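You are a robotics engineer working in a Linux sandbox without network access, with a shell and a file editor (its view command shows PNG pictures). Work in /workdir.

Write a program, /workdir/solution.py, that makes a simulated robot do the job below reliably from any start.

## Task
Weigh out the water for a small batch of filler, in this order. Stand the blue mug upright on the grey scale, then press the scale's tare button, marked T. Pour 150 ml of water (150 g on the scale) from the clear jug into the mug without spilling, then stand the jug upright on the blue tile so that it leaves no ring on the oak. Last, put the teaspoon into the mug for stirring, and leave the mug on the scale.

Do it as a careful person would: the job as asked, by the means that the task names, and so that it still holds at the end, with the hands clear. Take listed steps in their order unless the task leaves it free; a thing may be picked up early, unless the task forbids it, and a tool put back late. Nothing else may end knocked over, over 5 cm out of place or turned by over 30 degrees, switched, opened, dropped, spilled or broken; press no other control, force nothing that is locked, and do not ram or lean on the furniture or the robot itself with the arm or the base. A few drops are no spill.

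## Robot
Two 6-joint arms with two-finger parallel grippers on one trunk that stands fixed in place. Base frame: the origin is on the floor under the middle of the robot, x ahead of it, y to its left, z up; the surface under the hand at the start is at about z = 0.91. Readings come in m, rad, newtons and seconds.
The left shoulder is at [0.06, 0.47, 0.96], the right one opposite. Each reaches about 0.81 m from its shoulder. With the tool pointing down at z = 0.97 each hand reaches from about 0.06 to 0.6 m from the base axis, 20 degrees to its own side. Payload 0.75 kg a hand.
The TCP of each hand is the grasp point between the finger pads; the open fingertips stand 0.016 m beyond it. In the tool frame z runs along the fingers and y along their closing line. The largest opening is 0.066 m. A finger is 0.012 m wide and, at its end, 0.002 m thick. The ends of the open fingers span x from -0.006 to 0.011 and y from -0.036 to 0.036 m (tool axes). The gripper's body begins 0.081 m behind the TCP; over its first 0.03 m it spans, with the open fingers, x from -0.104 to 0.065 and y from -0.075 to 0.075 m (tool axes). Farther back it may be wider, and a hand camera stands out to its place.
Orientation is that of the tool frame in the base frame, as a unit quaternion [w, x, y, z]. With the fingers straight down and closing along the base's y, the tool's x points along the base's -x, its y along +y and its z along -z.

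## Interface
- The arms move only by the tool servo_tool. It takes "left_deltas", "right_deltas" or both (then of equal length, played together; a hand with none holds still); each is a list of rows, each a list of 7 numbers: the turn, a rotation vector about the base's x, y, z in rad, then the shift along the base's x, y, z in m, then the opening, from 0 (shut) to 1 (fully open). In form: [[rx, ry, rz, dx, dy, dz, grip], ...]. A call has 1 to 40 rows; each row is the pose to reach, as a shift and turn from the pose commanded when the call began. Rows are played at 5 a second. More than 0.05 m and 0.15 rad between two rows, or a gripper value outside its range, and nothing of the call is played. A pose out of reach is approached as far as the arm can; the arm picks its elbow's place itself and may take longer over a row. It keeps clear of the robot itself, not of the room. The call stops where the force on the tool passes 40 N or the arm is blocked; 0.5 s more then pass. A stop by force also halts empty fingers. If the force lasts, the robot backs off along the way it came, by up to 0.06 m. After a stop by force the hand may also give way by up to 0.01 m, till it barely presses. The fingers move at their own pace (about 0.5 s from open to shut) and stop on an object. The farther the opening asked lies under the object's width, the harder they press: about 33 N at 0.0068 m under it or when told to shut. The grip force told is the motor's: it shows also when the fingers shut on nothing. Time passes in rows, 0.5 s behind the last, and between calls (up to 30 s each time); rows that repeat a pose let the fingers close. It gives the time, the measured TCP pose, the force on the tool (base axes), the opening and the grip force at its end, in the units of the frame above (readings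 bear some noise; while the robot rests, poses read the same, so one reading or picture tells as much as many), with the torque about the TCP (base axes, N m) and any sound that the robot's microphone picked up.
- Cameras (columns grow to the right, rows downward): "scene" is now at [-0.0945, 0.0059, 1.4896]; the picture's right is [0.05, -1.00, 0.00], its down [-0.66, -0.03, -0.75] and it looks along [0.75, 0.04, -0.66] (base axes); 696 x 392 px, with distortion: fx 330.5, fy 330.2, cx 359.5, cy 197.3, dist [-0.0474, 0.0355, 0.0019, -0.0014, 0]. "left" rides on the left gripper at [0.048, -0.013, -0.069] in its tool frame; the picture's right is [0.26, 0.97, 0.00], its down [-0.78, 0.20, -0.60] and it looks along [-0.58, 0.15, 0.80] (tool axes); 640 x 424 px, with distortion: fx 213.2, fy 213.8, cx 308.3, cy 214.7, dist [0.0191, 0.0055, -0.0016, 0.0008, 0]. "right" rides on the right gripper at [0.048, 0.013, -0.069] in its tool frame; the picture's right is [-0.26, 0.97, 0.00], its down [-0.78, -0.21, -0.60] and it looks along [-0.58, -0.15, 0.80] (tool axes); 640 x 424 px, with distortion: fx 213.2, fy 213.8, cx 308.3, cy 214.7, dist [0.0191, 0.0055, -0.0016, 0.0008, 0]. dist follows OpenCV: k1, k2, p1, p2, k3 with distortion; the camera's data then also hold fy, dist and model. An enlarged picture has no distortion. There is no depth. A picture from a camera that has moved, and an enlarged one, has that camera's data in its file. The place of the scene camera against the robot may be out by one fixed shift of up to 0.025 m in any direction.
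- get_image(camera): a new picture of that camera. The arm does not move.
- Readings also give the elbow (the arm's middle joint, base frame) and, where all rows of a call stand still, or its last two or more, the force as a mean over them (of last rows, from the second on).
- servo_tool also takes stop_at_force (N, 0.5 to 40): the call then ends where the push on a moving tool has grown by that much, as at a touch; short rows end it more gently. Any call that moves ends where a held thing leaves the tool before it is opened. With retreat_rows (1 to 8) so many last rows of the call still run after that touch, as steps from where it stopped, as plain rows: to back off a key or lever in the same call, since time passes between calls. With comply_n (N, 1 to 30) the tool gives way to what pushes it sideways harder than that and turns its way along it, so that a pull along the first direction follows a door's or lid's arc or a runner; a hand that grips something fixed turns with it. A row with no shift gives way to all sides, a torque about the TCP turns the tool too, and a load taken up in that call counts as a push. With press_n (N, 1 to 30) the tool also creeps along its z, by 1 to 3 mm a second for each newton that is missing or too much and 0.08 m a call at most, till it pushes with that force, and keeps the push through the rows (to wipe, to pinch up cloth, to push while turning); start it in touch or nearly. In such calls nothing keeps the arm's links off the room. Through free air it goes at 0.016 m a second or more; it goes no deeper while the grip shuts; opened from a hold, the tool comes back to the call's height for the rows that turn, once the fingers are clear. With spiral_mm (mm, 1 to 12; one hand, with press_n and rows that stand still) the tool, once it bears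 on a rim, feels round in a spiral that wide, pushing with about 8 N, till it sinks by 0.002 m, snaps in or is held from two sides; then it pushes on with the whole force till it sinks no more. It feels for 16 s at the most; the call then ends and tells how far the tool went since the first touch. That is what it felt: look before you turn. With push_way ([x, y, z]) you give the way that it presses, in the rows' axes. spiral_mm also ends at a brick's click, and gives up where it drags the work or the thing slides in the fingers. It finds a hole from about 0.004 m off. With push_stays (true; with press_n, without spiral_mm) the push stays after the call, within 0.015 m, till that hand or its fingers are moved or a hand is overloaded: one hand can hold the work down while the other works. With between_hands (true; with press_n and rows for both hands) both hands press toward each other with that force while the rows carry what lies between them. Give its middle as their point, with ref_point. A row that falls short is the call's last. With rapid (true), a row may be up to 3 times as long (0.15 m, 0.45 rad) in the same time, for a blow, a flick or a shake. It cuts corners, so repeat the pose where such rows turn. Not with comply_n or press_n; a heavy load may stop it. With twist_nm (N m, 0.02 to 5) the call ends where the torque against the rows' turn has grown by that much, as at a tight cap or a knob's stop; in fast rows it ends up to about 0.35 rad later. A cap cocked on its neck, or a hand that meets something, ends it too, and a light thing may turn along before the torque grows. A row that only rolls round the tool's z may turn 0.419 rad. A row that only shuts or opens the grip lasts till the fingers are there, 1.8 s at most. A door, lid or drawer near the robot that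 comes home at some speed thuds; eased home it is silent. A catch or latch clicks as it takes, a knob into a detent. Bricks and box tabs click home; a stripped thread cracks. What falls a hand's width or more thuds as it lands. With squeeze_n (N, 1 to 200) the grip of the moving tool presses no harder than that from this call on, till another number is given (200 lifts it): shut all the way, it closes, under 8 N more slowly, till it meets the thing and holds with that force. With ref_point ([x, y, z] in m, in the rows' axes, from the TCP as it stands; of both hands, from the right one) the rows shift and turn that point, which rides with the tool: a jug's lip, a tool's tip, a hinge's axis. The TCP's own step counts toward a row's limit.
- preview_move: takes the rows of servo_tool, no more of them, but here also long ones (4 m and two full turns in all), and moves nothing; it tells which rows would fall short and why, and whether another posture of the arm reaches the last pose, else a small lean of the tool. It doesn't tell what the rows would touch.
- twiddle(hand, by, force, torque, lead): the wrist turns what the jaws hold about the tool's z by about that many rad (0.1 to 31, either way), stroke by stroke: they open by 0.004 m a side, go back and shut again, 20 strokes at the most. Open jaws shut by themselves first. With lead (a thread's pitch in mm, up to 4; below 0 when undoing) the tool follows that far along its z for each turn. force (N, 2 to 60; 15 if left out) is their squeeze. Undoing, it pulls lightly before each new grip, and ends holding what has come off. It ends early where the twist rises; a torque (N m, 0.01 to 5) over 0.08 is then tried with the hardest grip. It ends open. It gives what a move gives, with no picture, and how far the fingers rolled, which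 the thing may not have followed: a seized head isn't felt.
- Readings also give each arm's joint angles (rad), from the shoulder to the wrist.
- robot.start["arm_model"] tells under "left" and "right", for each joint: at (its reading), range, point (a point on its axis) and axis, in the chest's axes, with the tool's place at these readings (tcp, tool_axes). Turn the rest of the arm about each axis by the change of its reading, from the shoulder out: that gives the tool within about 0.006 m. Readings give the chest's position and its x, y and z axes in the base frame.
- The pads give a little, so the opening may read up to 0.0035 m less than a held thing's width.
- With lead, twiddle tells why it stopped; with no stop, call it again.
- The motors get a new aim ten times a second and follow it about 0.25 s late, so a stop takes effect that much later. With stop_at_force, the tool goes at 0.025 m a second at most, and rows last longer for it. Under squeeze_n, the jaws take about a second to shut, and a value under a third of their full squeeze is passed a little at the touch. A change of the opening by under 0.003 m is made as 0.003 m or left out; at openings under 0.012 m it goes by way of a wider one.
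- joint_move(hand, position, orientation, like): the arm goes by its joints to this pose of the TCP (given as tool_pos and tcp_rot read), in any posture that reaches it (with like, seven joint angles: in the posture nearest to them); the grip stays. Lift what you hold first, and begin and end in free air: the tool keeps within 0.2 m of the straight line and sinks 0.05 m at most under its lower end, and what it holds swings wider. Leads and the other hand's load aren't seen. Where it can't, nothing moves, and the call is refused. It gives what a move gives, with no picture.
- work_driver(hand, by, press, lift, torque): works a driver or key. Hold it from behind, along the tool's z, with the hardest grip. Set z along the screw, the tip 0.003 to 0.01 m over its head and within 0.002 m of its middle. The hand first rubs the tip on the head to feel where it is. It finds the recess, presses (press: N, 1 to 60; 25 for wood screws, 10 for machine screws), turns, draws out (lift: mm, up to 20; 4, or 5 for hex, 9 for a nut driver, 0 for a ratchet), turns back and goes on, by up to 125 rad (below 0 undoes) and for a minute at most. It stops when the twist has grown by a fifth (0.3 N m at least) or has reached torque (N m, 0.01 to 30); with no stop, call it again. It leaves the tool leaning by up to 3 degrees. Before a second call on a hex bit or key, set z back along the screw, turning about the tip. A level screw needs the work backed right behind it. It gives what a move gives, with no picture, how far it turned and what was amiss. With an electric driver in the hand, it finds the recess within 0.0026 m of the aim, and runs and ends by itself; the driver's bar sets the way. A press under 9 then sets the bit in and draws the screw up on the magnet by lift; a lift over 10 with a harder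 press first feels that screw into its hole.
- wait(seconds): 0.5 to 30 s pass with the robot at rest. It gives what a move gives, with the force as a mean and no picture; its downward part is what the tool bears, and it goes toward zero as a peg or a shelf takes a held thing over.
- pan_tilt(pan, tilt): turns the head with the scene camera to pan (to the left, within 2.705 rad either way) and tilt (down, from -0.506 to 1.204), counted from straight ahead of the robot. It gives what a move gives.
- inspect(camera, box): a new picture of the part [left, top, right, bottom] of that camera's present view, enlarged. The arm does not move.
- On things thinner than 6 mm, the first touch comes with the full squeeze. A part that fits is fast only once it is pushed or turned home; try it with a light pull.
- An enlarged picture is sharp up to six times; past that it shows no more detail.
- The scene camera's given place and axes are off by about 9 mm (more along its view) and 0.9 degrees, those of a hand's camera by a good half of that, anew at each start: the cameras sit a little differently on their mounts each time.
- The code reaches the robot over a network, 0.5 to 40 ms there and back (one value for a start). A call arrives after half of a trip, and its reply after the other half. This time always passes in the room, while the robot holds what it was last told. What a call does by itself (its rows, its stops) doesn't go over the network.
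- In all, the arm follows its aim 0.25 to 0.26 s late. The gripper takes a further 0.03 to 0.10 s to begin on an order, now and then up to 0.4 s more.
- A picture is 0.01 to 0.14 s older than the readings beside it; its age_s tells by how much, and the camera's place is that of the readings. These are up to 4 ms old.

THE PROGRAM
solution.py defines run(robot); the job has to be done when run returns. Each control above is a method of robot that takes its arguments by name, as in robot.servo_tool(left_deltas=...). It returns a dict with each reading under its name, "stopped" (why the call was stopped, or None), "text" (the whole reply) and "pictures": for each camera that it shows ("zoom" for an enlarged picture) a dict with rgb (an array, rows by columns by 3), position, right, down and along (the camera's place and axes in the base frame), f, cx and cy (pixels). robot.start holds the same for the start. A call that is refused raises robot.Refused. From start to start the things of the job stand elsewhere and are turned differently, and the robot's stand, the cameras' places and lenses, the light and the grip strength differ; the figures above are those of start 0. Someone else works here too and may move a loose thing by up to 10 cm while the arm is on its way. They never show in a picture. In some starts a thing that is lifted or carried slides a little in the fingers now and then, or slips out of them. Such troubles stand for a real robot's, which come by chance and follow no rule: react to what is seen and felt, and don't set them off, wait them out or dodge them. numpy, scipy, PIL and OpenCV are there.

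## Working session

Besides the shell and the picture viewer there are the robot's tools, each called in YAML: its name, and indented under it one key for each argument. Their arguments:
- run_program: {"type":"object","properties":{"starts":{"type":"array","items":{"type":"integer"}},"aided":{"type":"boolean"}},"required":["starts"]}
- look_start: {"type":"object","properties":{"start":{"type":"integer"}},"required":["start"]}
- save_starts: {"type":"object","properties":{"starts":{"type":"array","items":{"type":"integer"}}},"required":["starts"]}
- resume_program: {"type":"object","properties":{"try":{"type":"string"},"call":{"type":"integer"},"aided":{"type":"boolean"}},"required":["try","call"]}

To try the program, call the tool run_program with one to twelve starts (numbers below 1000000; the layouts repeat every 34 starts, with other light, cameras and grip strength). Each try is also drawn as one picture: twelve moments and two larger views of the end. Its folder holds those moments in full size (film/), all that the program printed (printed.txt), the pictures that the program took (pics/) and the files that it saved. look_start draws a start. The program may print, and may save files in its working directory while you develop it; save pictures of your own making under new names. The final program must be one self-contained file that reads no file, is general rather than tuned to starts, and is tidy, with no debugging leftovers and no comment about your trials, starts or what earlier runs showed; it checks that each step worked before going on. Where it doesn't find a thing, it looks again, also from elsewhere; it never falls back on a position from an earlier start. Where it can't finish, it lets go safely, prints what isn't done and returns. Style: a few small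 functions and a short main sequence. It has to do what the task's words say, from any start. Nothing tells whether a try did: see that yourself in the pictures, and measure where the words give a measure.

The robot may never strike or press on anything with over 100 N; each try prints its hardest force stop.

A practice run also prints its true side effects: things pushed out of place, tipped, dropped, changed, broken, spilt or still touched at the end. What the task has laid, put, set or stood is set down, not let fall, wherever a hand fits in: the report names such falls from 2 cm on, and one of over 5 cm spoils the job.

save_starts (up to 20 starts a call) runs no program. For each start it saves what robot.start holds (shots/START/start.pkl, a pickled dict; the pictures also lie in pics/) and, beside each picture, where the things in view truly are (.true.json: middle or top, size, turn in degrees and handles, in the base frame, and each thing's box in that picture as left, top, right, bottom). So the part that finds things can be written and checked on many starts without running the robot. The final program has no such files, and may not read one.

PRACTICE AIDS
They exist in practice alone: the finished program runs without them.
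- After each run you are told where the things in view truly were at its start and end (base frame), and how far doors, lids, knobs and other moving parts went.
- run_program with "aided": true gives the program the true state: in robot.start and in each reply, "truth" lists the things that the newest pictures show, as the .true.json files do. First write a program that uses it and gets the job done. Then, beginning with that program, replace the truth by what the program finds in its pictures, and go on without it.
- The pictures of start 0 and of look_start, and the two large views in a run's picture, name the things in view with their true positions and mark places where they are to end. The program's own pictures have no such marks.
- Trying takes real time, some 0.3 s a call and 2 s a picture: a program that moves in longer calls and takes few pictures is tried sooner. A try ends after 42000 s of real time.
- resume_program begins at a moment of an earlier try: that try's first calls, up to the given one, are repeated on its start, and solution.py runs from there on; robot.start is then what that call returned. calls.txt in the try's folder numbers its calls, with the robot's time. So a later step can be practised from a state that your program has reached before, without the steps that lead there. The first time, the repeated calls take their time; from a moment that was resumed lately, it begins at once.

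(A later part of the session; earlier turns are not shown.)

```bash
cd /workdir && cat parts/p3.py
```

```text
# -------------------------------------------------------------------------------------- the map

BLUENESS = dict(mug=(1.6, 9), scale=(0.25, 1.0), jug=(0.52, 1.2), tile=(0.7, 1.8), cup=(0.1, 0.7))
WORKTOP = (0.2, -0.56), (0.92, 0.5)
OVER_MUG = np.vstack([arc(0.04, 0.095, 16), arc(0.075, 0.155, 16)])  # where a spoon may stick out of it


def hull_of(name, pose, more=0.004):
    """Points that enclose a thing."""
    if name in RADIUS:
        points = np.vstack([arc(RADIUS[name] + more, z, 16) for z in (0, HEIGHT[name] + more)])
    else:
        points = grid(*[(-k - more, k + more) for k in HALF[name]], (0, HEIGHT[name]))
    return put(pose, points)


def lies_on(name, pose, points, inset=0.0):
    return (np.abs(put(inv(pose), points)[..., :2]) < np.array(HALF[name]) - inset).all(-1)


def without(things, *names):
    return {name: pose for name, pose in things.items() if name not in names}


def likeness(view, name):
    """For each pixel, from 0 to 1, how much it looks like the thing and not like oak."""
    if name == 'spoon':
        light = view.colour[..., 0]
        fine = np.abs(light - cv2.GaussianBlur(light, (0, 0), view.focal[0] / 300))
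        return np.clip(cv2.GaussianBlur(fine, (0, 0), view.focal[0] / 500) / 0.08, 0, 1)
    blue = view.colour[..., 1] - view.oak
    low, high = BLUENESS[name]
    return np.clip(np.minimum((blue - low) / 0.3 + 0.5, (high - blue) / 0.3 + 0.5), 0, 1)


def scan(view, name, spots):
    """The few likeliest poses of a thing among these spots of the table, with their scores."""
    image = (2 * likeness(view, name) - 1) * (view.mask == 0)
    inside, beside = patch_of(name)
    if len(spots):
        spots = spots[view.sample(image, view.project(spots + inside.mean(0) * [0, 0, 1]))[:, 0] > -0.2]
    if not len(spots):
        return []
    if name in RADIUS:
        yaws = heading((view.camera[:3, 3] - spots).T)[None]
    else:
        yaws = np.arange(0, TURN if name == 'spoon' else np.pi, 0.09)[:, None].repeat(len(spots), 1)
    weights = np.r_[np.full(len(inside), 0.5 / len(inside)), np.full(len(beside), -0.5 / len(beside))]
    turned = (np.vstack([inside, beside]) @ Rotation.from_rotvec(row[:, None] * [0, 0, -1]).as_matrix() for row in yaws)
    votes = (view.sample(image, view.project(spots[:, None] + points)) * weights for points in turned)
    scores = np.array([(vote + (name == 'tile') * 1.5 * np.minimum(vote, 0)).sum(1) for vote in votes])
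    found, floor = [], max(0.2, scores.max() - 0.2)
    while scores.max() > floor and len(found) < 3:
        row, k = np.unravel_index(scores.argmax(), scores.shape)
        found.append((scores.max(), shift(*spots[k]) @ rot('z', yaws[row, k]) @ shift(-0.048 * (name == 'spoon'))))
        scores[:, size(spots - spots[k]) < 0.06] = 0
    return found


def slide(view, name, pose):
    """Move a rough pose over the table to where its edges agree best with the picture."""
    steps = grid(np.arange(-18, 19), np.arange(-9, 10), *[[0]] * 4) * 0.0035
    poses = [pose @ rot('z', turn) for turn in ([0] if name in RADIUS else np.arange(-3, 4) * 0.045)]
    edges = np.vstack([edges_of(name, turned, view.camera, False) + steps[:, None] for turned in poses])
    row, k = divmod(view.agreement(*view.trace(edges), 2).argmax(), len(steps))
    return nudge(poses[row], steps[k])


def spin(views, name, pose, bonus=0.0):
    """Turn a pose on the spot until handle or display lies where the pictures show it; bonus favours staying."""
    poses = [pose @ rot('z', turn) for turn in np.arange(0, TURN, np.pi if name == 'scale' else 0.03)]
    count = 2 * len(HANDLE[name]) if name in HANDLE else sum(map(len, SCALE_FACE))
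    scores = sum(view.agreement(*view.trace(np.array([edges_of(name, turned, view.camera)[-count:] for turned in poses])),
                                1.2, 0.22) for view in views)
    scores[0] += bonus
    return poses[scores.argmax()]


def refine(view, name, pose, spread, reaches, handle=True):
    """Fit a thing's pose, free within spread, to the picture. Gives it with the share of matching edges."""
    def model(x, _):
        return view.camera, edges_of(name, nudge(pose, x), view.camera, handle)

    step, share, *_ = fit_edges([view], model, np.array(spread) + 1e-6, reaches)
    return nudge(pose, step), share


def locate(view, name, pose, lift=0.0):
    """From a rough pose of a thing on the table to the exact one, with the share of matching edges."""
    spread = [0.02, 0.02, lift, 0, 0, 0.2]
    pose, share = refine(view, name, slide(view, name, pose), spread, [10, 8, 6, 4, 3, 2] if lift else [4, 3, 2], False)
    if name in ('scale', *HANDLE):
        pose, share = refine(view, name, spin([view], name, pose), spread, [3, 2, 2])
    return pose, share


def match(view, name, pose):
    """The share of a thing's edges that the picture shows at this pose; None if too few are in sight."""
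    if view.shows(view.project(edges_of(name, pose, view.camera)[:, :3])).sum() < 30:
        return None
    return refine(view, name, pose, [0.001] * 3 + [0, 0, 0.02], [3, 2])[1]


def strayed(view, name, pose, share):
    """True if the picture shows a thing a little way off, and clearly better than with this share at this pose."""
    found, better = locate(view, name, pose)
    return better > max(share + 0.12, 0.4) and size((found - pose)[:2, 3]) > 0.009


# The display's digits 0 to 9 and its g, as bitmaps of 26 rows by 16 columns.
GLYPHS = np.unpackbits(np.frombuffer(bytes.fromhex(
    '07e00ff81ffc1e3c3c1e3c1e3c1e3c1e3c1e3c1e3c1e3c1e3c1e3c1e3c1e3c1e1e3c1ffc0ff807f0000000000000000000000000'
    '03e00fe01fe03fe039e001e001e001e001e001e001e001e001e001e001e001e003e03ffe3fff3ffe000000000000000000000000'
    '07f01ffc1ffc3e3e3c1e181e001e003e007c00fc01f803f007c00f801f003e003e007ffe7fff7ffe000000000000000000000000'
    '0ff01ff83ffc7c3e783e001e003e003c03f803f003f801fc003e001e781e781e7e3e3ffe1ffc0ff0000000000000000000000000'
    '007c00fc01fc01fc03fc03fc073c0f3c0e3c1c3c3c3c383c787c7fff7fff7fff003c003c003c0038000000000000000000000000'
    '1ffc3ffe3ffe3e003c003c003c003ff83ffc3ffe3e3e001f001f000f001f7c1e3e3e3ffe1ffc07f0000000000000000000000000'
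    '03f00ff81ffc1f3e3e1c3c003c003ce07ff87ffc7e3e7c1e7c1e3c1f3c1e3c1e1e3e1ffe0ffc07f0000000000000000000000000'
    '3ffe7ffe3ffe001e001e003c0078007800f000f001e001e003c003c007c007800780078007800700000000000000000000000000'
    '07f01ffc3ffc3e3e3c1e3c1e3c1e3e3e0ffc0ff81ffc3e3e3c1e7c1f7c1f7c1f3c1e3ffe1ffc0ff8000000000000000000000000'
    '07f01ff81ffc3e3e3c1e7c1e7c1e7c1e3c1f3e3f3fff1fff0fde001e001e1c1e3e3c3ffc1ff80fe0000000000000000000000000'
    '000000000000000000001fce3ffe3e7e7c3e781e781e781e781e781e781e781e7c3e3ffe3ffe0f9e001e001e3c3e3ffc1ff80ff0'
), np.uint8)).reshape(11, 26, 16).astype(np.float32)


def display_corners(scale, more=0.0):
    return put(scale, DISPLAY + grid((-0.026 - more, 0.026 + more), (-0.008 - more, 0.008 + more), [0]))


def read_display(view, scale):
    """The share of the display's ink that the best reading explains, and that reading in grams."""
    grey, readings = cv2.GaussianBlur(view.rgb.mean(2, dtype=np.float32) + 1, (0, 0), 0.5), []
    glyphs = [cv2.GaussianBlur(glyph, (0, 0), 0.7, borderType=cv2.BORDER_CONSTANT) for glyph in GLYPHS]
    for count, cell in ((1, 0.000757), (2, 0.000757), (3, 0.000695)):
        spots = np.dstack(np.meshgrid(np.arange(104) - 51.5, 26.5 - np.arange(54), 0)) * cell + DISPLAY
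        face = view.sample(grey, view.project(put(scale, spots)))
        ink = 1 - face / cv2.morphologyEx(face, cv2.MORPH_CLOSE, np.ones((9, 9)))
        ink /= np.percentile(ink[14:-14, 14:-14], 96) + 1e-3
        gains = np.array([2 * cv2.matchTemplate(ink, glyph, cv2.TM_CCORR) - np.sum(glyph ** 2) for glyph in glyphs])
        first = 25 - 8 * count
        digits = np.array([gains[:10, :, first + 16 * k:][..., :29] for k in range(count)])
        gain = digits.max(1).sum(0) + gains[10, :, first + 16 * count + 9:][:, :29]
        row, column = np.unravel_index(gain.argmax(), gain.shape)
        share = gain.max() / (np.sum(ink[row:row + 26, column:column + 76] ** 2) + 1)
        readings.append((share, int(''.join(map(str, digits[:, :, row, column].argmax(1))))))
    return max(readings)


class Table:
    """The places of the things, as the head camera sees them, and the state of the work."""

    def __init__(self, robot):
        self.robot, self.things, self.views, self.arms = robot, {}, {}, []
        self.correction, self.wide, self.reply = np.eye(4), None, robot.start
        self.wet, self.grams, self.blind_spots = False, 0, []

    def blind(self, camera):
        """How often the display could not be read from about there."""
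        return sum(size(spot - camera[:3, 3]) < 0.09 for spot in self.blind_spots)

    def face(self):
        self.robot.pan_tilt(pan=0.0, tilt=0.75)
        self.wide = View(self.robot.get_image(camera='scene')['pictures']['scene'])
        self.wide.camera = self.correction @ self.wide.camera
        self.wide.find_oak()

    def zoom(self, points, name=None, finest=950):
        """An enlarged picture of these points, in which all that may cover the named thing is masked."""
        view = View(self.robot.inspect(camera='scene', box=self.wide.box_round(points))['pictures']['zoom'], finest)
        view.camera, view.oak = self.correction @ view.camera, self.wide.oak
        for other, pose in without(self.things, name).items():
            if name and other in RADIUS and size(pose[:2, 3]) < size(points.mean(0)[:2]) + 0.1:
                view.hide(hull_of(other, pose))
        if name == 'spoon':
            self.hide_scale_marks(view)
        for arm in self.arms:
            view.hide_balls(arm.balls())
            if name and arm.load not in (None, name):
                view.hide(hull_of(arm.load, arm.pose() @ arm.hold))
        return view

    def hide_scale_marks(self, view):
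        """Mask the scale's rim and controls, which are as thin and shiny as the spoon."""
        marks = edges_of('scale', self.things['scale'], view.camera)[:, :3]
        view.hide_balls(np.c_[marks, np.full(len(marks), 0.005)])
        view.hide(display_corners(self.things['scale']))

    def search(self, name, eye, anywhere=True):
        """Look for a thing anywhere or on its base, with the head or a hand as the eye; True if it was found."""
        overview = eye.zoom(grid(*zip(*WORKTOP), [TABLE, TABLE + 0.1]), name)
        spots = grid(*[np.arange(*span, 0.005 if name == 'spoon' else 0.008) for span in zip(*WORKTOP)], [TABLE])
        spots = spots[overview.shows(overview.project(spots + [0, 0, HEIGHT[name] / 2]))]
        rivals = {other: pose for other, pose in without(self.things, name).items()
                  if BASE.get(name) != other and BASE.get(other) != name}
        for other, pose in rivals.items():
            overview.hide(hull_of(other, pose))
        if name == 'spoon' and self.wet:
            overview.hide(put(self.things['mug'], OVER_MUG))
        if BASE.get(name) in self.things:
            on_base = lies_on(BASE[name], self.things[BASE[name]], spots)
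            spots = (spots + on_base[:, None] * [0, 0, HEIGHT[BASE[name]]])[on_base | anywhere]
        found = []
        for score, rough in scan(overview, name, spots):
            view = eye.zoom(hull_of(name, rough, 0.05 if name in HANDLE else 0.02), name)
            pose, share = locate(view, name, rough, 0 if self.views else 0.03)
            if share > dict(cup=0.6, spoon=0.48).get(name, 0.36) and clearance(np.c_[pose[None, :3, 3], 0.01], rivals) > 0:
                found.append((score + share, pose, view))
        if found:
            _, self.things[name], view = max(found, key=lambda entry: entry[0])
            if eye is self:
                self.views.setdefault(name, view)
        return bool(found)

    def update(self, name):
        """Find a thing again near where it was; True if it is there."""
        pose, margin = self.things[name], 0.05 if name in HANDLE else 0.02
        view = self.zoom(hull_of(name, pose, margin), name)
        if match(view, name, pose) is None:
            return True
        pose, share = refine(view, name, pose, [0.004, 0.004, 0, 0, 0, 0.04], [5, 3, 2, 2])
        elsewhere, better = locate(view, name, pose)
        if better > max(share + (0.1 if size((elsewhere - pose)[:2, 3]) > 0.003 else 0.18), 0.36):
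            pose, share = locate(self.zoom(hull_of(name, elsewhere, margin), name), name, elsewhere)
        if share > 0.36:
            self.things[name] = pose
        return share > 0.36

    def level(self):
        """Correct the head camera's height and tilt so that the things have their known sizes."""
        names = [name for name in self.views if name not in ('cup', 'spoon')]
        views, pivot = [self.views[name] for name in names], shift(0.55, 0, TABLE)
        lift = np.mean([self.things[name][2, 3] for name in names]) - TABLE

        def change(x):
            return nudge(pivot, np.r_[0, 0, x[0] - lift, x[1:3], 0]) @ inv(pivot)

        def placed(x, i):
            return shift(*x[3 + 3 * i:5 + 3 * i], -lift) @ self.things[names[i]] @ rot('z', x[5 + 3 * i])

        def model(x, i):
            camera = change(x) @ views[i].camera
            return camera, edges_of(names[i], placed(x, i), camera)

        x = fit_edges(views, model, [0.02, 0.015, 0.015] + [0.03, 0.03, 0.1] * len(names), [4, 3, 2, 2])[0]
        self.things.update({name: placed(x, i) for i, name in enumerate(names)})
        self.correction = change(x) @ self.correction
        for view in views + [self.wide]:
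            view.camera = change(x) @ view.camera
```

```bash
cd /workdir && cat parts/p5.py
```

```text
def skin(name):
    """Points all over a thing, in its own frame."""
    if name == 'spoon':
        return np.vstack([SPOON_BOWL[::3], SPOON_SIDE[::3] * [1, 0, 1]])
    foot, top = WALL[name]
    rings = [arc(foot + (top - foot) * k + 0.001, HEIGHT[name] * k, 17) for k in np.linspace(0, 1, 9)]
    return np.vstack(rings + [HANDLE[name][::2] * [1.07, 1, 1]])


SKIN = {name: skin(name) for name in ('mug', 'jug', 'spoon')}


class Arm:
    """One arm. Its poses are true poses in the map; it makes up for its own drift, sag and friction."""

    def __init__(self, robot, side, table):
        self.robot, self.side, self.table = robot, side, table
        self.sent = self.reading()
        self.goal, self.friction = solve(side, self.sent), FRICTION[0]
        self.sag, self.slack = np.zeros(6), np.zeros(6)
        self.drift, self.offset = Drift(side), np.zeros(6)
        self.opening, self.climb, self.load, self.hold = self.width(), 1, None, np.eye(4)
        self.home, self.wide = None, View(robot.start['pictures'][side])
        self.wide.camera = inv(self.sent) @ self.wide.camera
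        self.mount = find_mount(self.wide, self.opening)
        table.arms.append(self)

    def other(self):
        return next(arm for arm in self.table.arms if arm is not self)

    def read(self, name):
        return self.table.reply[f'{self.side}_{name}']

    def width(self):
        return self.read('grip_width')

    def reading(self):
        pose = shift(*self.read('tool_pos'))
        pose[:3, :3] = Rotation.from_quat(np.roll(self.read('tcp_rot'), -1)).as_matrix()
        return pose

    def pose(self, joints=None):
        joints = solve(self.side, self.reading()) if joints is None else joints
        return nudge(links(self.side, joints)[2], self.drift.mean(joints))

    def joints_for(self, pose):
        rough = solve(self.side, nudge(pose, -self.offset), REACH)
        return solve(self.side, nudge(pose, -self.drift.mean(rough)), REACH)

    def balls(self, pose=None, opening=None):
        """Balls that enclose the fingers (the first eight), the hand and the forearm."""
        pose, opening = self.pose() if pose is None else pose, self.width() if opening is None else opening
        fingers = FINGER + [0, opening / 2, 0, 0]
        local = np.vstack([fingers, fingers * [1, -1, 1, 1], GRIPPER])
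        elbow, wrist, _ = links(self.side, solve(self.side, pose))
        forearm = np.c_[np.linspace(wrist[:3, 3], elbow[:3, 3], 7)[1:], np.full(6, 0.04)]
        return np.vstack([np.c_[put(pose, local[:, :3]), local[:, 3]], forearm])

    def spare(self, poses, reserve=0.0):
        """How far these poses lie within the arm's reach, less a reserve; the last centimetres count little."""
        spare = REACH - max(size(wrist_of(self.side, pose) - self.offset[:3]) for pose in poses)
        return max(spare - 0.01 - reserve, min(spare, spare / (3 + 100 * reserve)))

    def ease(self, poses):
        """How far these poses lie within the arm's reach and its joints' limits, a radian counting as 0.1 m."""
        joints = np.array([solve(self.side, nudge(pose, -self.offset), REACH) for pose in poses])
        return min(self.spare(poses), 0.1 * np.c_[np.delete(joints - LOWEST, 2, 1), HIGHEST - joints].min())

    def room(self, poses, things, opening, touched=(), load=None, hold=None):
        """The least margin over these poses, up to 0.035 m. Fingers and load may meet what is touched."""
        least = min(self.ease(poses), 0.035)
        if least < -0.01:
            return least
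        balls = np.array([self.balls(pose, opening) for pose in poses])
        ends, rest = balls[:, :8].reshape(-1, 4), balls[:, 8:].reshape(-1, 4)
        if load:
            points = np.vstack([put(pose @ hold, SKIN[load]) for pose in poses])
            ends = np.vstack([ends, np.c_[points, np.zeros(len(points))]])
        low = rest if 'table' in touched else np.vstack([ends, rest])
        things = dict(without(things, load), trunk=flat(-0.05, 0, 0))
        return min(least, clearance(rest, things), clearance(ends, without(things, *touched)),
                   (low[:, 2] - low[:, 3]).min() - TABLE)

    def play(self, goals, push=0.0, stops=3):
        """Move through these joint positions, bearing down with push newtons.

        A vessel is carried in short stretches, since a change of the opening tells that it has slid.
        Near full stretch friction alone can trip the force limit; there the move goes on after so many stops.
        """
        aims, (lift, stride) = [self.sent], (1.2, 3) if self.load in RADIUS else (0, 40)
        for goal in goals:
            upward = levers(self.side, goal)[2]
            self.friction, droop = [1, -upward[1]] @ FRICTION, [1, -upward[1]] @ DROOP
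            self.slack, self.goal = np.clip(self.slack + 7 * (goal - self.goal), -self.friction, self.friction), goal
            lead = self.sag + self.slack - droop + (lift - push) * upward / STIFFNESS
            joints = np.clip(goal + lead, LOWEST - 0.03, HIGHEST + 0.02)
            aims += between(aims[-1], links(self.side, joints)[2], 0.045, 0.14)
        for first in range(1, len(aims), stride):
            part, width = aims[first:first + stride], self.width()
            rows = [np.r_[np.roll(gap(self.sent, aim), 3), min(1, self.opening / WIDEST)].tolist() for aim in part]
            reply = self.table.reply = self.robot.servo_tool(**{self.side + '_deltas': rows})
            self.sent, stopped = part[-1], reply['stopped'] or ('out of reach' if 'out of reach' in reply['text'] else '')
            if stopped:
                self.sent = self.reading()
                self.relax()
            if self.load and (self.width() < 0.0005 or 'left the' in stopped):
                name, self.load = self.load, None
                self.relax()
                raise Trouble(f'the {name} has slipped out of the {self.side} hand')
            if self.load in RADIUS and abs(self.width() - width) > 0.0012:
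                self.relax()
                raise Slid(f'the {self.load} has slid in the {self.side} hand')
            if 'force' in stopped and stops and size(wrist_of(self.side, self.sent)) > REACH - 0.08:
                return self.play(goals[size(np.array(goals) - self.goal).argmin():], push, stops - 1)
            if stopped:
                raise Stopped(f'the {self.side} arm was {stopped}')

    def descend(self, pose, push=0.0):
        """Come down from just above a pose until the hand or its load bears; a halt higher up may be mere friction."""
        self.follow([shift(z=0.014) @ pose], 0.006)
        try:
            halts = 0
            for height in np.arange(0.006, -0.036, -0.004):
                before = self.reading()[2, 3]
                self.play([self.joints_for(shift(z=height) @ pose)], stops=int(height > 0))
                firm = self.read('force')[2] > 15
                halts = halts + 1 if before - self.reading()[2, 3] < (0.0028 if firm else 0.0012) else 0
                if height < 0 and halts > max(self.pose()[2, 3] - pose[2, 3], 0) / 0.003:
                    break
            if push:
                self.play([self.goal], push, 0)
        except (Stopped, Slid):
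            if self.pose()[2, 3] > pose[2, 3] + 0.01:
                raise

    def relax(self):
        """Take the place where the arm is as its goal."""
        self.goal, self.slack = solve(self.side, self.reading()), np.zeros(6)

    def settle(self, within=0.0015):
        """Work off what the soft joints still lack of their goal, unless something is in the way."""
        for _ in range(5):
            miss = gap(self.reading(), links(self.side, self.goal)[2])
            if size(miss[:3]) < within and size(miss[3:]) < 10 * within:
                return
            if self.read('force')[2] > 20:
                self.relax()
                raise Stopped(f'the {self.side} hand bears on something')
            lack = self.goal - solve(self.side, self.reading())
            onward = self.slack * np.sign(lack) > 0.8 * self.friction
            self.sag = np.clip(self.sag + 0.9 * lack * (onward | (np.abs(lack) > self.friction)), -0.06, 0.06)
            self.slack = np.where(np.abs(lack) > 0.002, np.sign(lack) * self.friction, self.slack)
            self.play([self.goal])

    def follow(self, poses, step=0.015, within=0.0015):
        """Move on straight lines through these poses."""
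        way = [self.pose(self.goal)]
        for pose in poses:
            way += between(way[-1], pose, step, 4 * step)
        self.play([self.joints_for(pose) for pose in way[1:]])
        self.settle(within)

    def free_ways(self, target):
        """Ways to a pose by the joints, lower ones first; the spoon rises away from the edge."""
        start = self.pose(self.goal)
        for slope, rise in product((0.8, 0) if self.load else [0], (0, 0.004, 0.025, 0.05, 0.08, 0.12, 0.16)):
            ends, top = [], max(start[2, 3], target[2, 3]) + rise
            for pose in (start, target):
                lift = min(top - pose[2, 3], 0.02 * (rise > 0) + 2 * rise)
                aside = target[:2, 3] - pose[:2, 3] if slope else SHOULDER[self.side][:2] - pose[:2, 3]
                ends.append(shift(*((slope or 0.35) * lift * aside / (size(aside) + 1e-9)), lift) @ pose)
            first, last = (np.clip(self.joints_for(pose), LOWEST + 0.1, HIGHEST - 0.1) for pose in ends)
            count = int(max(np.abs(last - first)[:3].sum() / 0.07, np.abs(last - first).max() / 0.12)) + 2
            across = [self.pose(joints) for joints in np.linspace(first, last, count)]
            yield between(start, ends[0]) * (rise > 0) + across + between(ends[1], target)

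    def low_ways(self, target):
        """Ways for a vessel, upright and just clear of what is below. Those come first on which it could fall least."""
        start, ways = self.pose(self.goal), []
        direct = gap(start, target)
        across = np.cross(direct[:3], [0, 0, 1]) / (size(direct[:2]) + 1e-9)
        for share, bow, twist in grid((0.1, 0.3, 0.5, 0.9), np.arange(-5, 6) * 0.04, (0, -0.35, 0.35)):
            via = nudge(nudge(start, share * direct), np.r_[bow * across, 0, 0, twist])
            if bow and (via @ self.hold)[0, 3] < WORKTOP[0][0] + 0.05:
                continue
            poses = np.array([start] + between(start, via, 0.015, 0.06) + between(via, target, 0.015, 0.06))
            points, index = np.array([put(pose @ self.hold, SKIN[self.load]) for pose in poses]), np.arange(len(poses))
            margin = np.minimum(0.004 + 0.007 * np.minimum(index, index[::-1]), 0.028)
            clear = poses[:, 2, 3] + 0.022 - hanging(points, self.table.things, margin[:, None]).min(1)
            for rise in (0, 0.02, 0.05, 0.1):
                needs = np.r_[start[2, 3], clear[1:-1] + rise, target[2, 3]]
                heights = (needs - 0.015 * np.abs(index[:, None] - index)).max(1)
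                lifts = np.min([heights, needs[0] + 0.025 * index, needs[-1] + 0.025 * index[::-1]], 0) - poses[:, 2, 3]
                falls = np.maximum(points[..., 2].min(1) + lifts - TABLE - 0.015, 0.007)
                ways.append((falls.sum() + 0.1 * abs(twist), [shift(z=lift) @ pose for lift, pose in zip(lifts, poses)]))
        return [way[1:] for _, way in sorted(ways, key=lambda entry: entry[0])]

    def travel(self, target, within=0.003):
        """Go to a pose by the lowest way that keeps clear of everything; a load needs less room below."""
        def room(poses):
            hold = self.hold @ shift(z=0.01)
            return self.room(poses, self.table.things, max(self.width(), self.opening), (), self.load, hold)

        enough = min(0.028, room([self.pose(self.goal)]), room([target])) - 0.004
        most, chosen = -1, None
        for way in self.low_ways(target) if self.load in RADIUS else self.free_ways(target):
            if room(way[::3]) > most and (margin := room(way)) > most:
                goals = [self.joints_for(pose) for pose in way]
                if np.abs(np.diff([self.goal] + goals, axis=0)).max() < 0.5:
                    most, chosen = margin, goals
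            if most > enough:
                break
        if most < min(enough, 0.004):
            raise Trouble(f'the {self.side} arm has no clear way')
        self.play(chosen)
        self.settle(within)

    def grip(self, opening):
        self.opening = opening
        self.play([self.goal])

    def park(self):
        side = np.sign(SHOULDER[self.side][1])
        self.travel(tool([0.3, 0.52 * side, 1.175], 0.15 * side, 1.25), 0.02)

    def view(self, box=None, finest=1e4):
        """A picture from the hand's camera, or an enlarged part of it, with the fingers and the other arm masked."""
        if box is None:
            view = View(self.robot.get_image(camera=self.side)['pictures'][self.side])
        else:
            view = View(self.robot.inspect(camera=self.side, box=box)['pictures']['zoom'], finest)
        view.camera = self.mount
        for side, stretch in product((-1, 1), (((0, 0.005), (0.03, 0.017)), ((0.03, 0.017), (0.05, 0.04), (0.075, 0.05)))):
            view.hide([[0.0025 + across * (0.007 + flare * back), side * (self.width() / 2 + out), 0.018 - back]
                       for back, thick in stretch for out, flare in ((-0.002, 0.25), (thick, 0.05)) for across in (-1, 1)])
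        view.camera = self.pose() @ self.mount
        view.hide_balls(self.other().balls())
        return view

    def zoom(self, points, name=None, finest=450):
        self.wide.camera = self.pose() @ self.mount
        view = self.view(self.wide.box_round(points), finest)
        view.oak = self.wide.oak
        return view

    def look(self):
        """Find the hand's true pose from what its camera sees of the map. Gives the picture."""
        view, joints = self.view(), solve(self.side, self.reading())
        bare = view.mask.copy()
        if self.load:
            view.hide(hull_of(self.load, self.pose() @ self.hold, 0.006))
        motion, spread, matches = register([view], self.table.things, self.pose()[:3, 3], self.drift.covariance(joints))
        if matches >= 50:
            error = gap(self.reading(), inv(motion) @ self.pose())
            self.drift.add(joints, error, 16 * spread + np.diag([0.0008] * 3 + [0.003] * 3) ** 2)
            self.offset = self.drift.mean(joints) * [1, 1, 1, 0, 0, 0]
        view.camera, view.mask, self.wide = self.pose() @ self.mount, bare, view
        view.find_oak()
        return view

    def vessel_hold(self):
        """How the vessel sits in the hand, from its camera and the head's; it may have swung down."""
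        own, hold, most = self.look(), self.hold, 22
        pose, guess = self.pose(), self.pose() @ self.hold
        head, pivot = self.table.zoom(hull_of(self.load, guess, 0.05)), put(pose, [0, 0, 0.005])
        ray, hinge = (pivot - head.camera[:3, 3]) / size(pivot - head.camera[:3, 3]), pose[:3, 1]
        spread = block_diag(0.004 ** 2 * (np.eye(3) - 0.7 * np.outer(ray, ray)),
                            0.045 ** 2 * (np.eye(3) + 4 * np.outer(hinge, hinge)))
        down = hinge * np.sign(np.cross(guess[:3, 3] - pivot, [0, 0, -1]) @ hinge)
        for swing in (0, 0.25, 0.5, 0.8):
            swung = nudge(shift(*pivot), np.r_[0, 0, 0, swing * down]) @ shift(*-pivot) @ guess
            motion, _, matches = register([head, own], {self.load: swung}, pivot, spread)
            if matches > most:
                most, hold = 1.15 * matches, inv(pose) @ motion @ swung
        return hold

    def track(self):
        """Bring a vessel's place in the hand up to date. Gives how far it has moved."""
        if self.load not in RADIUS:
            return 0
        before, self.hold = self.hold, self.vessel_hold()
        return size(put(self.hold, SKIN[self.load]) - put(before, SKIN[self.load])).max()

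    def check_hold(self):
        if self.track() > 0.028:
            raise Slid(f'the {self.load} has slid in the {self.side} hand')

    def headroom(self):
        """How far the load hangs over the table, the scale and the tile."""
        bases = {name: self.table.things[name] for name in BASE.values()}
        return hanging(put(self.pose() @ self.hold, SKIN[self.load]), bases).min()

    def hoist(self):
        """Lift the load clear of what is under it, also if it gives in the fingers meanwhile."""
        for _ in range(3):
            if self.headroom() < 0.01:
                with suppress(Slid):
                    self.follow([shift(z=0.022 - max(self.headroom(), 0)) @ self.pose(self.goal)], 0.008, 0.003)
                self.track()
```

```bash
cd /workdir && cat parts/p6.py
```

```text
# ------------------------------------------------------------------------------------- planning
# An option is a triple of margin (m of room and reach to spare), merit and plan.

def best(options, what):
    """The plan with the highest score among those that have a margin at all."""
    margin, _, plan = top(options)
    if margin < 0:
        raise Trouble(f'there is no way to {what}')
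    return plan


def top(options):
    """The option with the highest score, in which the first millimetres of margin count most."""
    return max((option for option in options if option[0] > 0.002), default=(-1, 0, None),
               key=lambda option: option[1] + np.interp(option[0], [0, 0.008, 0.018, 0.035], [-0.05, 0.008, 0.018, 0.027]))


# The tool's pose in the thing's frame, the opening to come with, and 1 to come in from above or 0 to come straight.
Grasp = namedtuple('Grasp', 'pose opening climb')


def grasps(name, kind):
    """Ways to hold a thing, with their merits."""
    if kind == 'loop':
        # With one finger through its handle, the full jug can't swing down.
        return [(Grasp(tool((0.0785, 0, 0.076), side * (np.pi / 2 + skew), pitch) @ shift(z=0.016), 0.034, 0),
                 -0.03 * (pitch - 0.5) ** 2 - 0.01 * abs(skew - 0.15))
                for side, skew, pitch in grid((-1, 1), (0.15, 0.35), (0.35, 0.5, 0.7))]
    if kind == 'handle':
        # The fingers hold best where they cross the handle's upper corner.
        return [(Grasp(tool((0.044, 0, 0.072 - 0.023 * np.tan(pitch)), np.pi, pitch), 0.06, 1), -0.004 - 0.14 * (pitch - 0.75) ** 2)
                for pitch in (0.6, 0.75, 0.9)]
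    if kind == 'stem':
        return [(Grasp(tool((-0.03, 0, 0.001), turn, pitch), opening, 1), opening - 0.03 - 0.02 * abs(pitch - 1.5))
                for turn, pitch, opening in grid((0, np.pi), (1.4, 0.85, 1.0, 1.2, 1.57, 1.75), (0.03, 0.02))]
    # Only a flat hand reaches a far rim, and it can't dip in as deep.
    pitches = (0.9, 1.05, 1.2, 1.45) if kind == 'rim' else (0.4, 0.52, 0.64, 0.75)
    depths = np.interp(pitches, [0.4, 0.75], [0.008, 0.022])
    return [(Grasp(rot('z', angle) @ tool((0.0365, way * depth / 2 / np.tan(pitch), HEIGHT[name] - depth), way * np.pi / 2, pitch),
                   0.03, 1), -0.2 * min(pitch - 1.25, 0) ** 2)
            for angle, way, (pitch, depth) in product(np.linspace(1.25, TURN - 1.25, 13), (-1, 1), zip(pitches, depths))]


def backed(pose, distance, climb=1):
    """The pose from which the tool comes in: back along its fingers and, with climb, as far up."""
    way = np.array([0, 0, climb]) - pose[:3, 2]
    return shift(*(distance * way / size(way))) @ pose


def hover(arm, pose):
    """The pose, well within reach, from which the hand's camera has a good look at what the tool is to meet."""
    pose = shift(z=0.012) @ pose @ shift(z=-0.095)
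    wrist = wrist_of(arm.side, pose)
    return shift(*wrist * min((REACH - 0.035) / size(wrist) - 1, 0)) @ pose


def outward(arm, pose):
    return heading(pose[:3, 3] - SHOULDER[arm.side])


def facing(arm, pose, hold):
    """The yaw of a thing at this pose with which the wrist that holds it lies between it and the shoulder."""
    return outward(arm, pose) - heading(-put(inv(hold), [0, 0, -HAND]))


def pick_room(arm, name, place, grasp):
    pose, things = place @ grasp.pose, {**arm.table.things, name: place}
    touched = (name, 'table', 'scale') if place[2, 3] > TABLE + 0.012 else (name, 'table')
    poses = [pose, backed(pose, 0.035, grasp.climb), hover(arm, pose), shift(z=0.028) @ pose]
    return arm.room(poses, things, grasp.opening, touched)


def grips(arms, name, kinds, uses):
    """Options to take a thing so that each use, which gives options for an arm and a hold, has room too."""
    for arm, kind in product(arms, kinds):
        for grasp, merit in grasps(name, kind):
            margin = pick_room(arm, name, arm.table.things[name], grasp)
            for use in uses if margin > 0.002 else ():
                later, worth, _ = top(use(arm, inv(grasp.pose)))
                margin, merit = min(margin, later), merit + worth
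            yield margin, merit, (arm, grasp)


def passage(arm, name, hold, pose):
    """How easily the arm brings a thing straight from where it is to this pose of the tool."""
    start = arm.pose() if arm.load else shift(z=0.022) @ arm.table.things[name] @ inv(hold)
    way = [start] + between(start, pose, 0.07, 0.3)
    jump = np.abs(np.diff([solve(arm.side, pose) for pose in way], axis=0)).max()
    return arm.ease(way[1:]) if jump < 0.9 and abs(gap(start, pose)[5]) < 2.9 else -1


def placings(name, places, support, arm, hold):
    """Options to set a thing down at one of these places, each a pair of pose and merit."""
    things = arm.table.things
    for place, merit in places:
        pose = place @ inv(hold)
        if arm.ease([pose]) > 0.002 and (ease := passage(arm, name, hold, shift(z=0.03) @ pose)) > 0.002:
            margin = arm.room([pose, shift(z=0.028) @ pose], things, 0.03, (support, 'table'), name, hold)
            sweep = gap(arm.pose() @ hold if arm.load else things[name], place)[5]
            yield min(margin, ease), merit - 0.002 * abs(sweep), place


def scale_places(table):
    """Places for the mug, with merits: near the scale's middle, in both arms' reach, clear of button and jug."""
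    things, scale = table.things, table.things['scale']
    pourer, setter = sorted(table.arms, key=lambda arm: SHOULDER[arm.side] @ (things['mug'] - things['jug'])[:3, 3])
    jug_side = outward(pourer, scale) + 1.83 * np.sign(SHOULDER[pourer.side][1])
    options = list(presses(table.arms, without(things, 'mug')))
    margins = np.array([margin for margin, _, _ in options])
    hands = np.array([np.vstack([arm.balls(pose, 0), arm.balls(backed(pose, 0.05), 0)]) for _, _, (arm, pose) in options])

    def cost(place, weight=0):
        pouring, setting = (size((place[:3, 3] - SHOULDER[arm.side])[:2]) for arm in (pourer, setter))
        pressing = np.minimum(margins, clearance(hands, dict(mug=place))).max()
        return (size((place[:3, 3] - put(scale, [0, 0.012, 0]))[:2]) + 4 * max(pouring - 0.73, 0)
                + weight * max(setting - 0.63, 0) + 12 * max(0.01 - pressing, 0))

    def merit(place):
        off_controls = size(put(place, [0.07, 0, 0]) - put(scale, [BUTTON, DISPLAY])).min()
        under_jug = max(np.cos(heading(place[:, 0]) - jug_side) - 0.4, 0)
        return 0.2 * min(off_controls - 0.1, 0) - 0.04 * under_jug - 0.25 * cost(place)

    spots = grid(np.arange(-6, 7) * 0.007, np.arange(-4, 8) * 0.007, [HEIGHT['scale']])
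    spots = [scale @ shift(*spot) @ rot('z', heading(spot - BUTTON)) for spot in spots if size(spot - BUTTON) > 0.085]
    chosen = {np.argmin([cost(spot, weight) for spot in spots]) for weight in (0, 1.4, 3)}
    places = [spots[k] @ rot('z', yaw) for k in chosen for yaw in np.arange(0, TURN, TURN / 24)]
    return [(place, merit(place)) for place in places]


def tile_places(arm, hold):
    """Options to stand the jug on the tile."""
    tile = arm.table.things['tile']
    places = [(flat(*put(tile, [along, 0, 0])[:2], facing(arm, tile, hold) + swing, TABLE + HEIGHT['tile']),
               -0.3 * abs(along) - 0.005 * abs(swing)) for along, swing in grid(np.arange(-2, 3) * 0.012, np.arange(-5, 6) * 0.2)]
    return placings('jug', places, 'tile', arm, hold)


def handy_places(arm, name, grasp):
    """Places on the table near a thing's own, with merits, the best first: where this grasp is easy, else nearer.

    A hand that holds a thing to one side of it has most freedom when it is turned to the other.
    """
    pose, hold, places = arm.table.things[name], inv(grasp.pose), []
    for pull, aside, swing in grid((-0.025, 0, 0.03, 0.07, 0.12), (-0.03, 0, 0.03), np.arange(-12, 13) * 0.25):
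        spot = put(flat(*pose[:2, 3], outward(arm, pose)), [-pull, aside, 0])[:2]
        place = flat(*spot, facing(arm, pose, hold) - 7 * hold[1, 3] + swing)
        room, far = pick_room(arm, name, place, grasp), max(size(spot - SHOULDER[arm.side][:2]) - 0.66, 0)
        if spot[0] > WORKTOP[0][0] + 0.07:
            places.append((place, max(room, -0.02) - 0.012 * abs(swing) - 0.1 * np.hypot(pull, aside) - 0.5 * far))
    return sorted(places, key=lambda entry: -entry[1])


def presses(arms, things):
    """Options to press the tare button with the lowest corner of the shut fingers."""
    button = things['scale'] @ shift(*BUTTON)
    for arm, swing, pitch, roll in product(arms, np.arange(-4, 5) * 0.3, np.arange(0.65, 1.6, 0.13), (0, -0.7, 0.7)):
        pose = tool(button[:3, 3], outward(arm, button) + swing, pitch, roll)
        pose = pose @ shift(*(np.tanh(4 * pose[2, :2]) * [0.004, 0.002]))
        margin = arm.room([pose, backed(pose, 0.05)], things, 0, ('scale', 'table'))
        yield margin, 0.012 * pitch - 0.003 * abs(roll), (arm, pose)


def pouring(arm, way, lip, tilt):
    """The jug's pose, tilted toward the heading way over the part of its rim at the angle lip from its handle."""
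    mug = arm.table.things['mug']
    toward = SHOULDER[arm.side][:2] - mug[:2, 3]
    aim = mug[:2, 3] + toward / size(toward) * np.clip(size(toward) - 0.78, 0, 0.007)
    back = np.interp(tilt, [0, 0.6, 0.85], [0.062, 0.017, 0.003])
    steep = max(tilt, 0.6)
    over = (0.016 + (RADIUS['mug'] - min(back, 0.017)) * np.cos(steep)) / np.sin(steep)
    return (flat(*aim, way, mug[2, 3] + HEIGHT['mug'] + over) @ shift(-back) @ rot('y', tilt)
            @ shift(-0.039, 0, -HEIGHT['jug']) @ rot('z', -lip))


def pour_poses(arm, way, lip, hold):
    return [pouring(arm, way, lip, tilt) @ inv(hold) for tilt in (0, 0.3, 0.6, 0.85, 1.1, 1.35)]


def apart(balls, others):
    return (size(balls[:, None, :3] - others[:, :3]) - balls[:, 3:] - others[:, 3]).min()


def swept(arm, hold, poses):
    """Balls round an arm and the jug in its hand, over these poses of the tool."""
    jug = [np.c_[put(pose @ hold, grid([0], [0], (0.02, 0.06, 0.1))), np.full(3, 0.047)] for pose in poses]
    return np.vstack(jug + [arm.balls(pose, 0.01) for pose in poses])


def sight(things, camera, balls):
    """By how much, up to 0.015 m, the lines from a camera to the display pass the things and these balls."""
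    points = np.linspace(display_corners(things['scale']), camera[:3, 3], 50).reshape(-1, 3)
    lines = np.c_[points, np.zeros(len(points))]
    return min(clearance(lines, without(things, 'scale', 'jug')), apart(lines, balls), 0.015)


def pours(arm, hold):
    """Options to pour from the jug: way, lip, and whether the head camera sees the display meanwhile.

    The pour begins well short of full stretch, where lifting the jug would trip the force limit.
    """
    things = arm.table.things
    for swing, lip in grid(np.arange(-6, 7) * 0.2, np.pi + np.arange(-3, 4) * 0.23):
        way = facing(arm, things['mug'], hold) + swing + lip
        poses = pour_poses(arm, way, lip, hold)
        if arm.ease(poses) > 0.002 and np.abs(np.diff([solve(arm.side, pose) for pose in poses], axis=0)).max() < 1.0:
            jug = np.vstack([put(pose @ hold, SKIN['jug']) for pose in poses])
            if clearance(np.c_[jug, np.zeros(len(jug))], dict(mug=things['mug'])) > 0.009:
                seen = max(sight(things, arm.table.wide.camera, swept(arm, hold, poses[2:])), 0)
                merit = 2 * seen - 0.02 * abs(lip - np.pi) - 0.003 * abs(swing)
                margin = min(arm.room(poses, things, 0.01, ('mug',), 'jug', hold), passage(arm, 'jug', hold, poses[0]),
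                             arm.spare(poses[:1], 0.025))
                yield margin, merit, (way, lip, seen > 0.005)


def lookouts(arm, busy):
    """Options to watch the scale's display with a free hand, clear of the balls that the other one sweeps."""
    things = arm.table.things
    display = things['scale'] @ shift(*DISPLAY)
    for swing, pitch, distance in grid(np.arange(-4, 5) * 0.3, (0.6, 0.8, 1.0, 1.2), (0.17, 0.22, 0.28)):
        pose = tool(display[:3, 3], outward(arm, display) + swing, pitch) @ shift(z=-distance)
        if arm.ease([pose]) > 0.002:
            margin = min(arm.room([pose], things, WIDEST), apart(arm.balls(pose, WIDEST), busy) - 0.02)
            merit = 3 * sight(things, pose @ arm.mount, busy) - 0.02 * arm.table.blind(pose @ arm.mount)
            yield margin, merit - 0.003 * abs(swing) - 0.01 * abs(pitch - 0.9), pose


def watched_pours(arm):
    """Options to pour from the jug as it is held: way, lip and, if the other hand must watch, what it has to avoid."""
    table = arm.table
    for margin, merit, (way, lip, seen) in pours(arm, arm.hold):
        if seen and not table.blind(table.wide.camera):
            yield margin, merit + 0.05, (way, lip, None)
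        elif margin > 0.002:
            busy = swept(arm, arm.hold, pour_poses(arm, way, lip, arm.hold) + [arm.pose()])
            room, worth, _ = top(lookouts(arm.other(), busy))
            yield margin, merit + max(room + worth, 0) / 2, (way, lip, busy if room > 0 else None)


def dips(arm, hold):
    """Options to hold the spoon upright in the mug, its bowl just over the bottom."""
    things = arm.table.things
    mug = things['mug']
    for swing, lean in grid(np.arange(-4, 5) * 0.25, (-0.24, -0.12, 0, 0.12, 0.24)):
        spoon = (flat(*mug[:2, 3], outward(arm, mug) + swing, mug[2, 3] + 0.055) @ rot('y', np.pi / 2 + lean)
                 @ rot('x', np.pi) @ shift(-0.03, 0, -0.008))
        pose = spoon @ inv(hold)
        poses = [pose, shift(z=0.05) @ pose, shift(z=0.11) @ pose, backed(pose, 0.05)]
        fingers, hand = (clearance(part, dict(mug=mug)) for part in np.split(arm.balls(pose, 0.02), [8]))
        margin = min(arm.room(poses, things, 0.02, ('mug', 'scale'), 'spoon', hold), fingers + 0.01, hand - 0.005)
        yield margin, -0.003 * abs(swing) - 0.01 * abs(lean), pose
```

```bash
cd /workdir && cat parts/p1.py; cat dev/test_full.py; cat dev/build.sh; cat dev/t82.py; cat dev/t84.py
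```

```text
"""Weigh out the water for a batch of filler.

The head camera maps the table, each hand's camera tells where that hand truly is in the map, and
every move is planned against the map. The pour is steered by reading the scale's display.
Poses are 4x4 matrices; a thing's frame stands at its foot, with x along its handle or length.
"""
import time
from collections import namedtuple
from contextlib import suppress
from functools import partial
from itertools import islice, product

import cv2
import numpy as np
from scipy.linalg import block_diag
from scipy.spatial.transform import Rotation

TARGET = 150  # grams of water
TILT_STEP = 0.026  # rad by which the jug is tilted between two readings
EBB = 11  # grams a second that go on flowing while the jug is held still
AFTERFLOW = 6.5  # grams that arrive while it is tipped back
TABLE = 0.91
TURN = 2 * np.pi
RADIUS = dict(mug=0.039, jug=0.0425, cup=0.0435)
HEIGHT = dict(mug=0.095, jug=0.12, cup=0.113, scale=0.018, tile=0.008, spoon=0.014)
HALF = dict(scale=(0.085, 0.11), tile=(0.075, 0.0375), spoon=(0.07, 0.015))
BASE = dict(mug='scale', jug='tile', spoon='scale')
BUTTON = np.array([0.055, -0.086, 0.021])
DISPLAY = np.array([0.0, -0.085, 0.018])


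class Trouble(Exception):
    """A step can't be finished."""


class Stopped(Trouble):
    """The robot has cut a move short."""


class Slid(Trouble):
    """The load has moved in the fingers."""


# ------------------------------------------------------------------------------------- geometry

def rot(axis, angle):
    """The pose turned about x, y or z."""
    i, j = dict(x=(1, 2), y=(2, 0), z=(0, 1))[axis]
    pose = np.eye(4)
    pose[i, i] = pose[j, j] = np.cos(angle)
    pose[j, i], pose[i, j] = np.sin(angle), -np.sin(angle)
    return pose


def shift(x=0.0, y=0.0, z=0.0):
    pose = np.eye(4)
    pose[:3, 3] = x, y, z
    return pose


def inv(pose):
    return np.linalg.inv(pose)


def flat(x, y, yaw, z=TABLE):
    return shift(x, y, z) @ rot('z', yaw)


def heading(vector):
    return np.arctan2(vector[1], vector[0])


def put(pose, points):
    return np.asarray(points) @ pose[:3, :3].T + pose[:3, 3]


def nudge(pose, step):
    """The pose shifted by step[:3] and turned about its own origin by step[3:], in base axes."""
    moved = shift(*(pose[:3, 3] + step[:3]))
    moved[:3, :3] = cv2.Rodrigues(np.array(step[3:6], float))[0] @ pose[:3, :3]
    return moved


def gap(start, end):
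    """The step that nudges start into end."""
    turn = Rotation.from_matrix(end[:3, :3] @ start[:3, :3].T)
    return np.r_[end[:3, 3] - start[:3, 3], turn.as_rotvec()]


def size(vector):
    return np.linalg.norm(vector, axis=-1)


def arc(radius, z, count, first=0.0, last=TURN):
    angles = np.linspace(first, last, count)
    return np.c_[radius * np.cos(angles), radius * np.sin(angles), np.full(count, z)]


def grid(*axes):
    return np.array(list(product(*axes)), float)


def through(corners, step):
    """Evenly spaced points on the polyline through the corners."""
    corners = np.asarray(corners, float)
    run = np.r_[0, np.cumsum(size(np.diff(corners, axis=0)))]
    marks = np.linspace(0, run[-1], max(2, round(run[-1] / step) + 1))
    return np.stack([np.interp(marks, run, column) for column in corners.T], 1)


def outline(length, width, corner, z, step):
    """A rectangle with rounded corners, counter-clockwise."""
    bends = [arc(corner, z, 5, k * TURN / 4, (k + 1) * TURN / 4)
             + [sx * (length / 2 - corner), sy * (width / 2 - corner), 0]
             for k, (sx, sy) in enumerate([(1, 1), (-1, 1), (-1, -1), (1, -1)])]
    return through(np.vstack(bends + [bends[0][:1]]), step)


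import sys; sys.path.insert(0,'/workdir/dev')
import dbg, sol
def run(robot): sol.run(dbg.instrument(robot,'truth' in robot.start))
cat /workdir/parts/p*.py > /workdir/dev/sol.py
"""jug placement statistics from the logs"""
import sys,glob,re; import numpy as np
for run in sorted(sum([glob.glob('runs/%s_start*'%k) for k in sys.argv[1:]],[])):
    try: L=open(run+'/log.txt').read()
    except: continue
    if 'STEP stand the jug' not in L: continue
    L=L[L.index('STEP stand the jug'):]; L=L[:L.index('STEP put')] if 'STEP put' in L else L
    tile=None; out=[]; n=0; wait=False
    for l in L.split('\n'):
        m=re.search(r'update tile True \((\S+) (\S+) \S+ y(\S+)',l)
        if m: tile=list(map(float,m.groups()))
        if '>> set_down' in l: n=0; wait=True; tr=''
        if '-- descend' in l: n+=1
        m=re.search(r'ERR (\[.*\])',l)
        if m: tr=m.group(1)
        m=re.search(r'update jug True \((\S+) (\S+) \S+ y(\S+)',l)
        if m and wait and tile:
            wait=False; x,y,_=map(float,m.groups()); a=np.radians(tile[2]); d=np.array([x-tile[0],y-tile[1]])
            out.append('d%d across %+.0f'%(n,-np.sin(a)*d[0]+np.cos(a)*d[1]))
    print(run[5:],' | '.join(out))
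import sys,glob,re; import numpy as np
for run in sorted(glob.glob('runs/05[12345]_start*')+glob.glob('runs/04[789]_start*')):
    try: L=open(run+'/log.txt').read().split('\n')
    except: continue
    regs=[]; w=wl=None; ws=[]
    for l in L:
        m=re.search(r' w(\S+) H',l)
        if m: w=float(m.group(1)); ws.append(w)
        if '>> take' in l: ws=[]
        m=re.search(r"register \['(\w+)'\] n(\d+) \[(.*)\]",l)
        if m: regs.append((m.group(1),int(m.group(2)),np.array(m.group(3).split(),float)))
        m=re.search(r'track (\d+) \(.* t(\d+)\) ERR (\[.*\]) yaw (\S+) tilt (\d+)',l)
        if m and len(regs)>=4:
            regs=regs[-4:]; most,win=22,-1
            for k,r in enumerate(regs):
                if r[1]>most: most,win=1.15*r[1],k
            err=abs(int(m.group(2))-int(m.group(5)))
            if win>0 or err>3 or int(m.group(1))>15: print(run[5:],regs[0][0],[r[1] for r in regs],'win',win,'moved',m.group(1),'tilt',m.group(2),m.group(5),m.group(3),'dw %.1f'%(np.ptp(ws) if ws else -1),'BAD' if err>3 else '')
            ws=ws[-1:]; regs=[]
```

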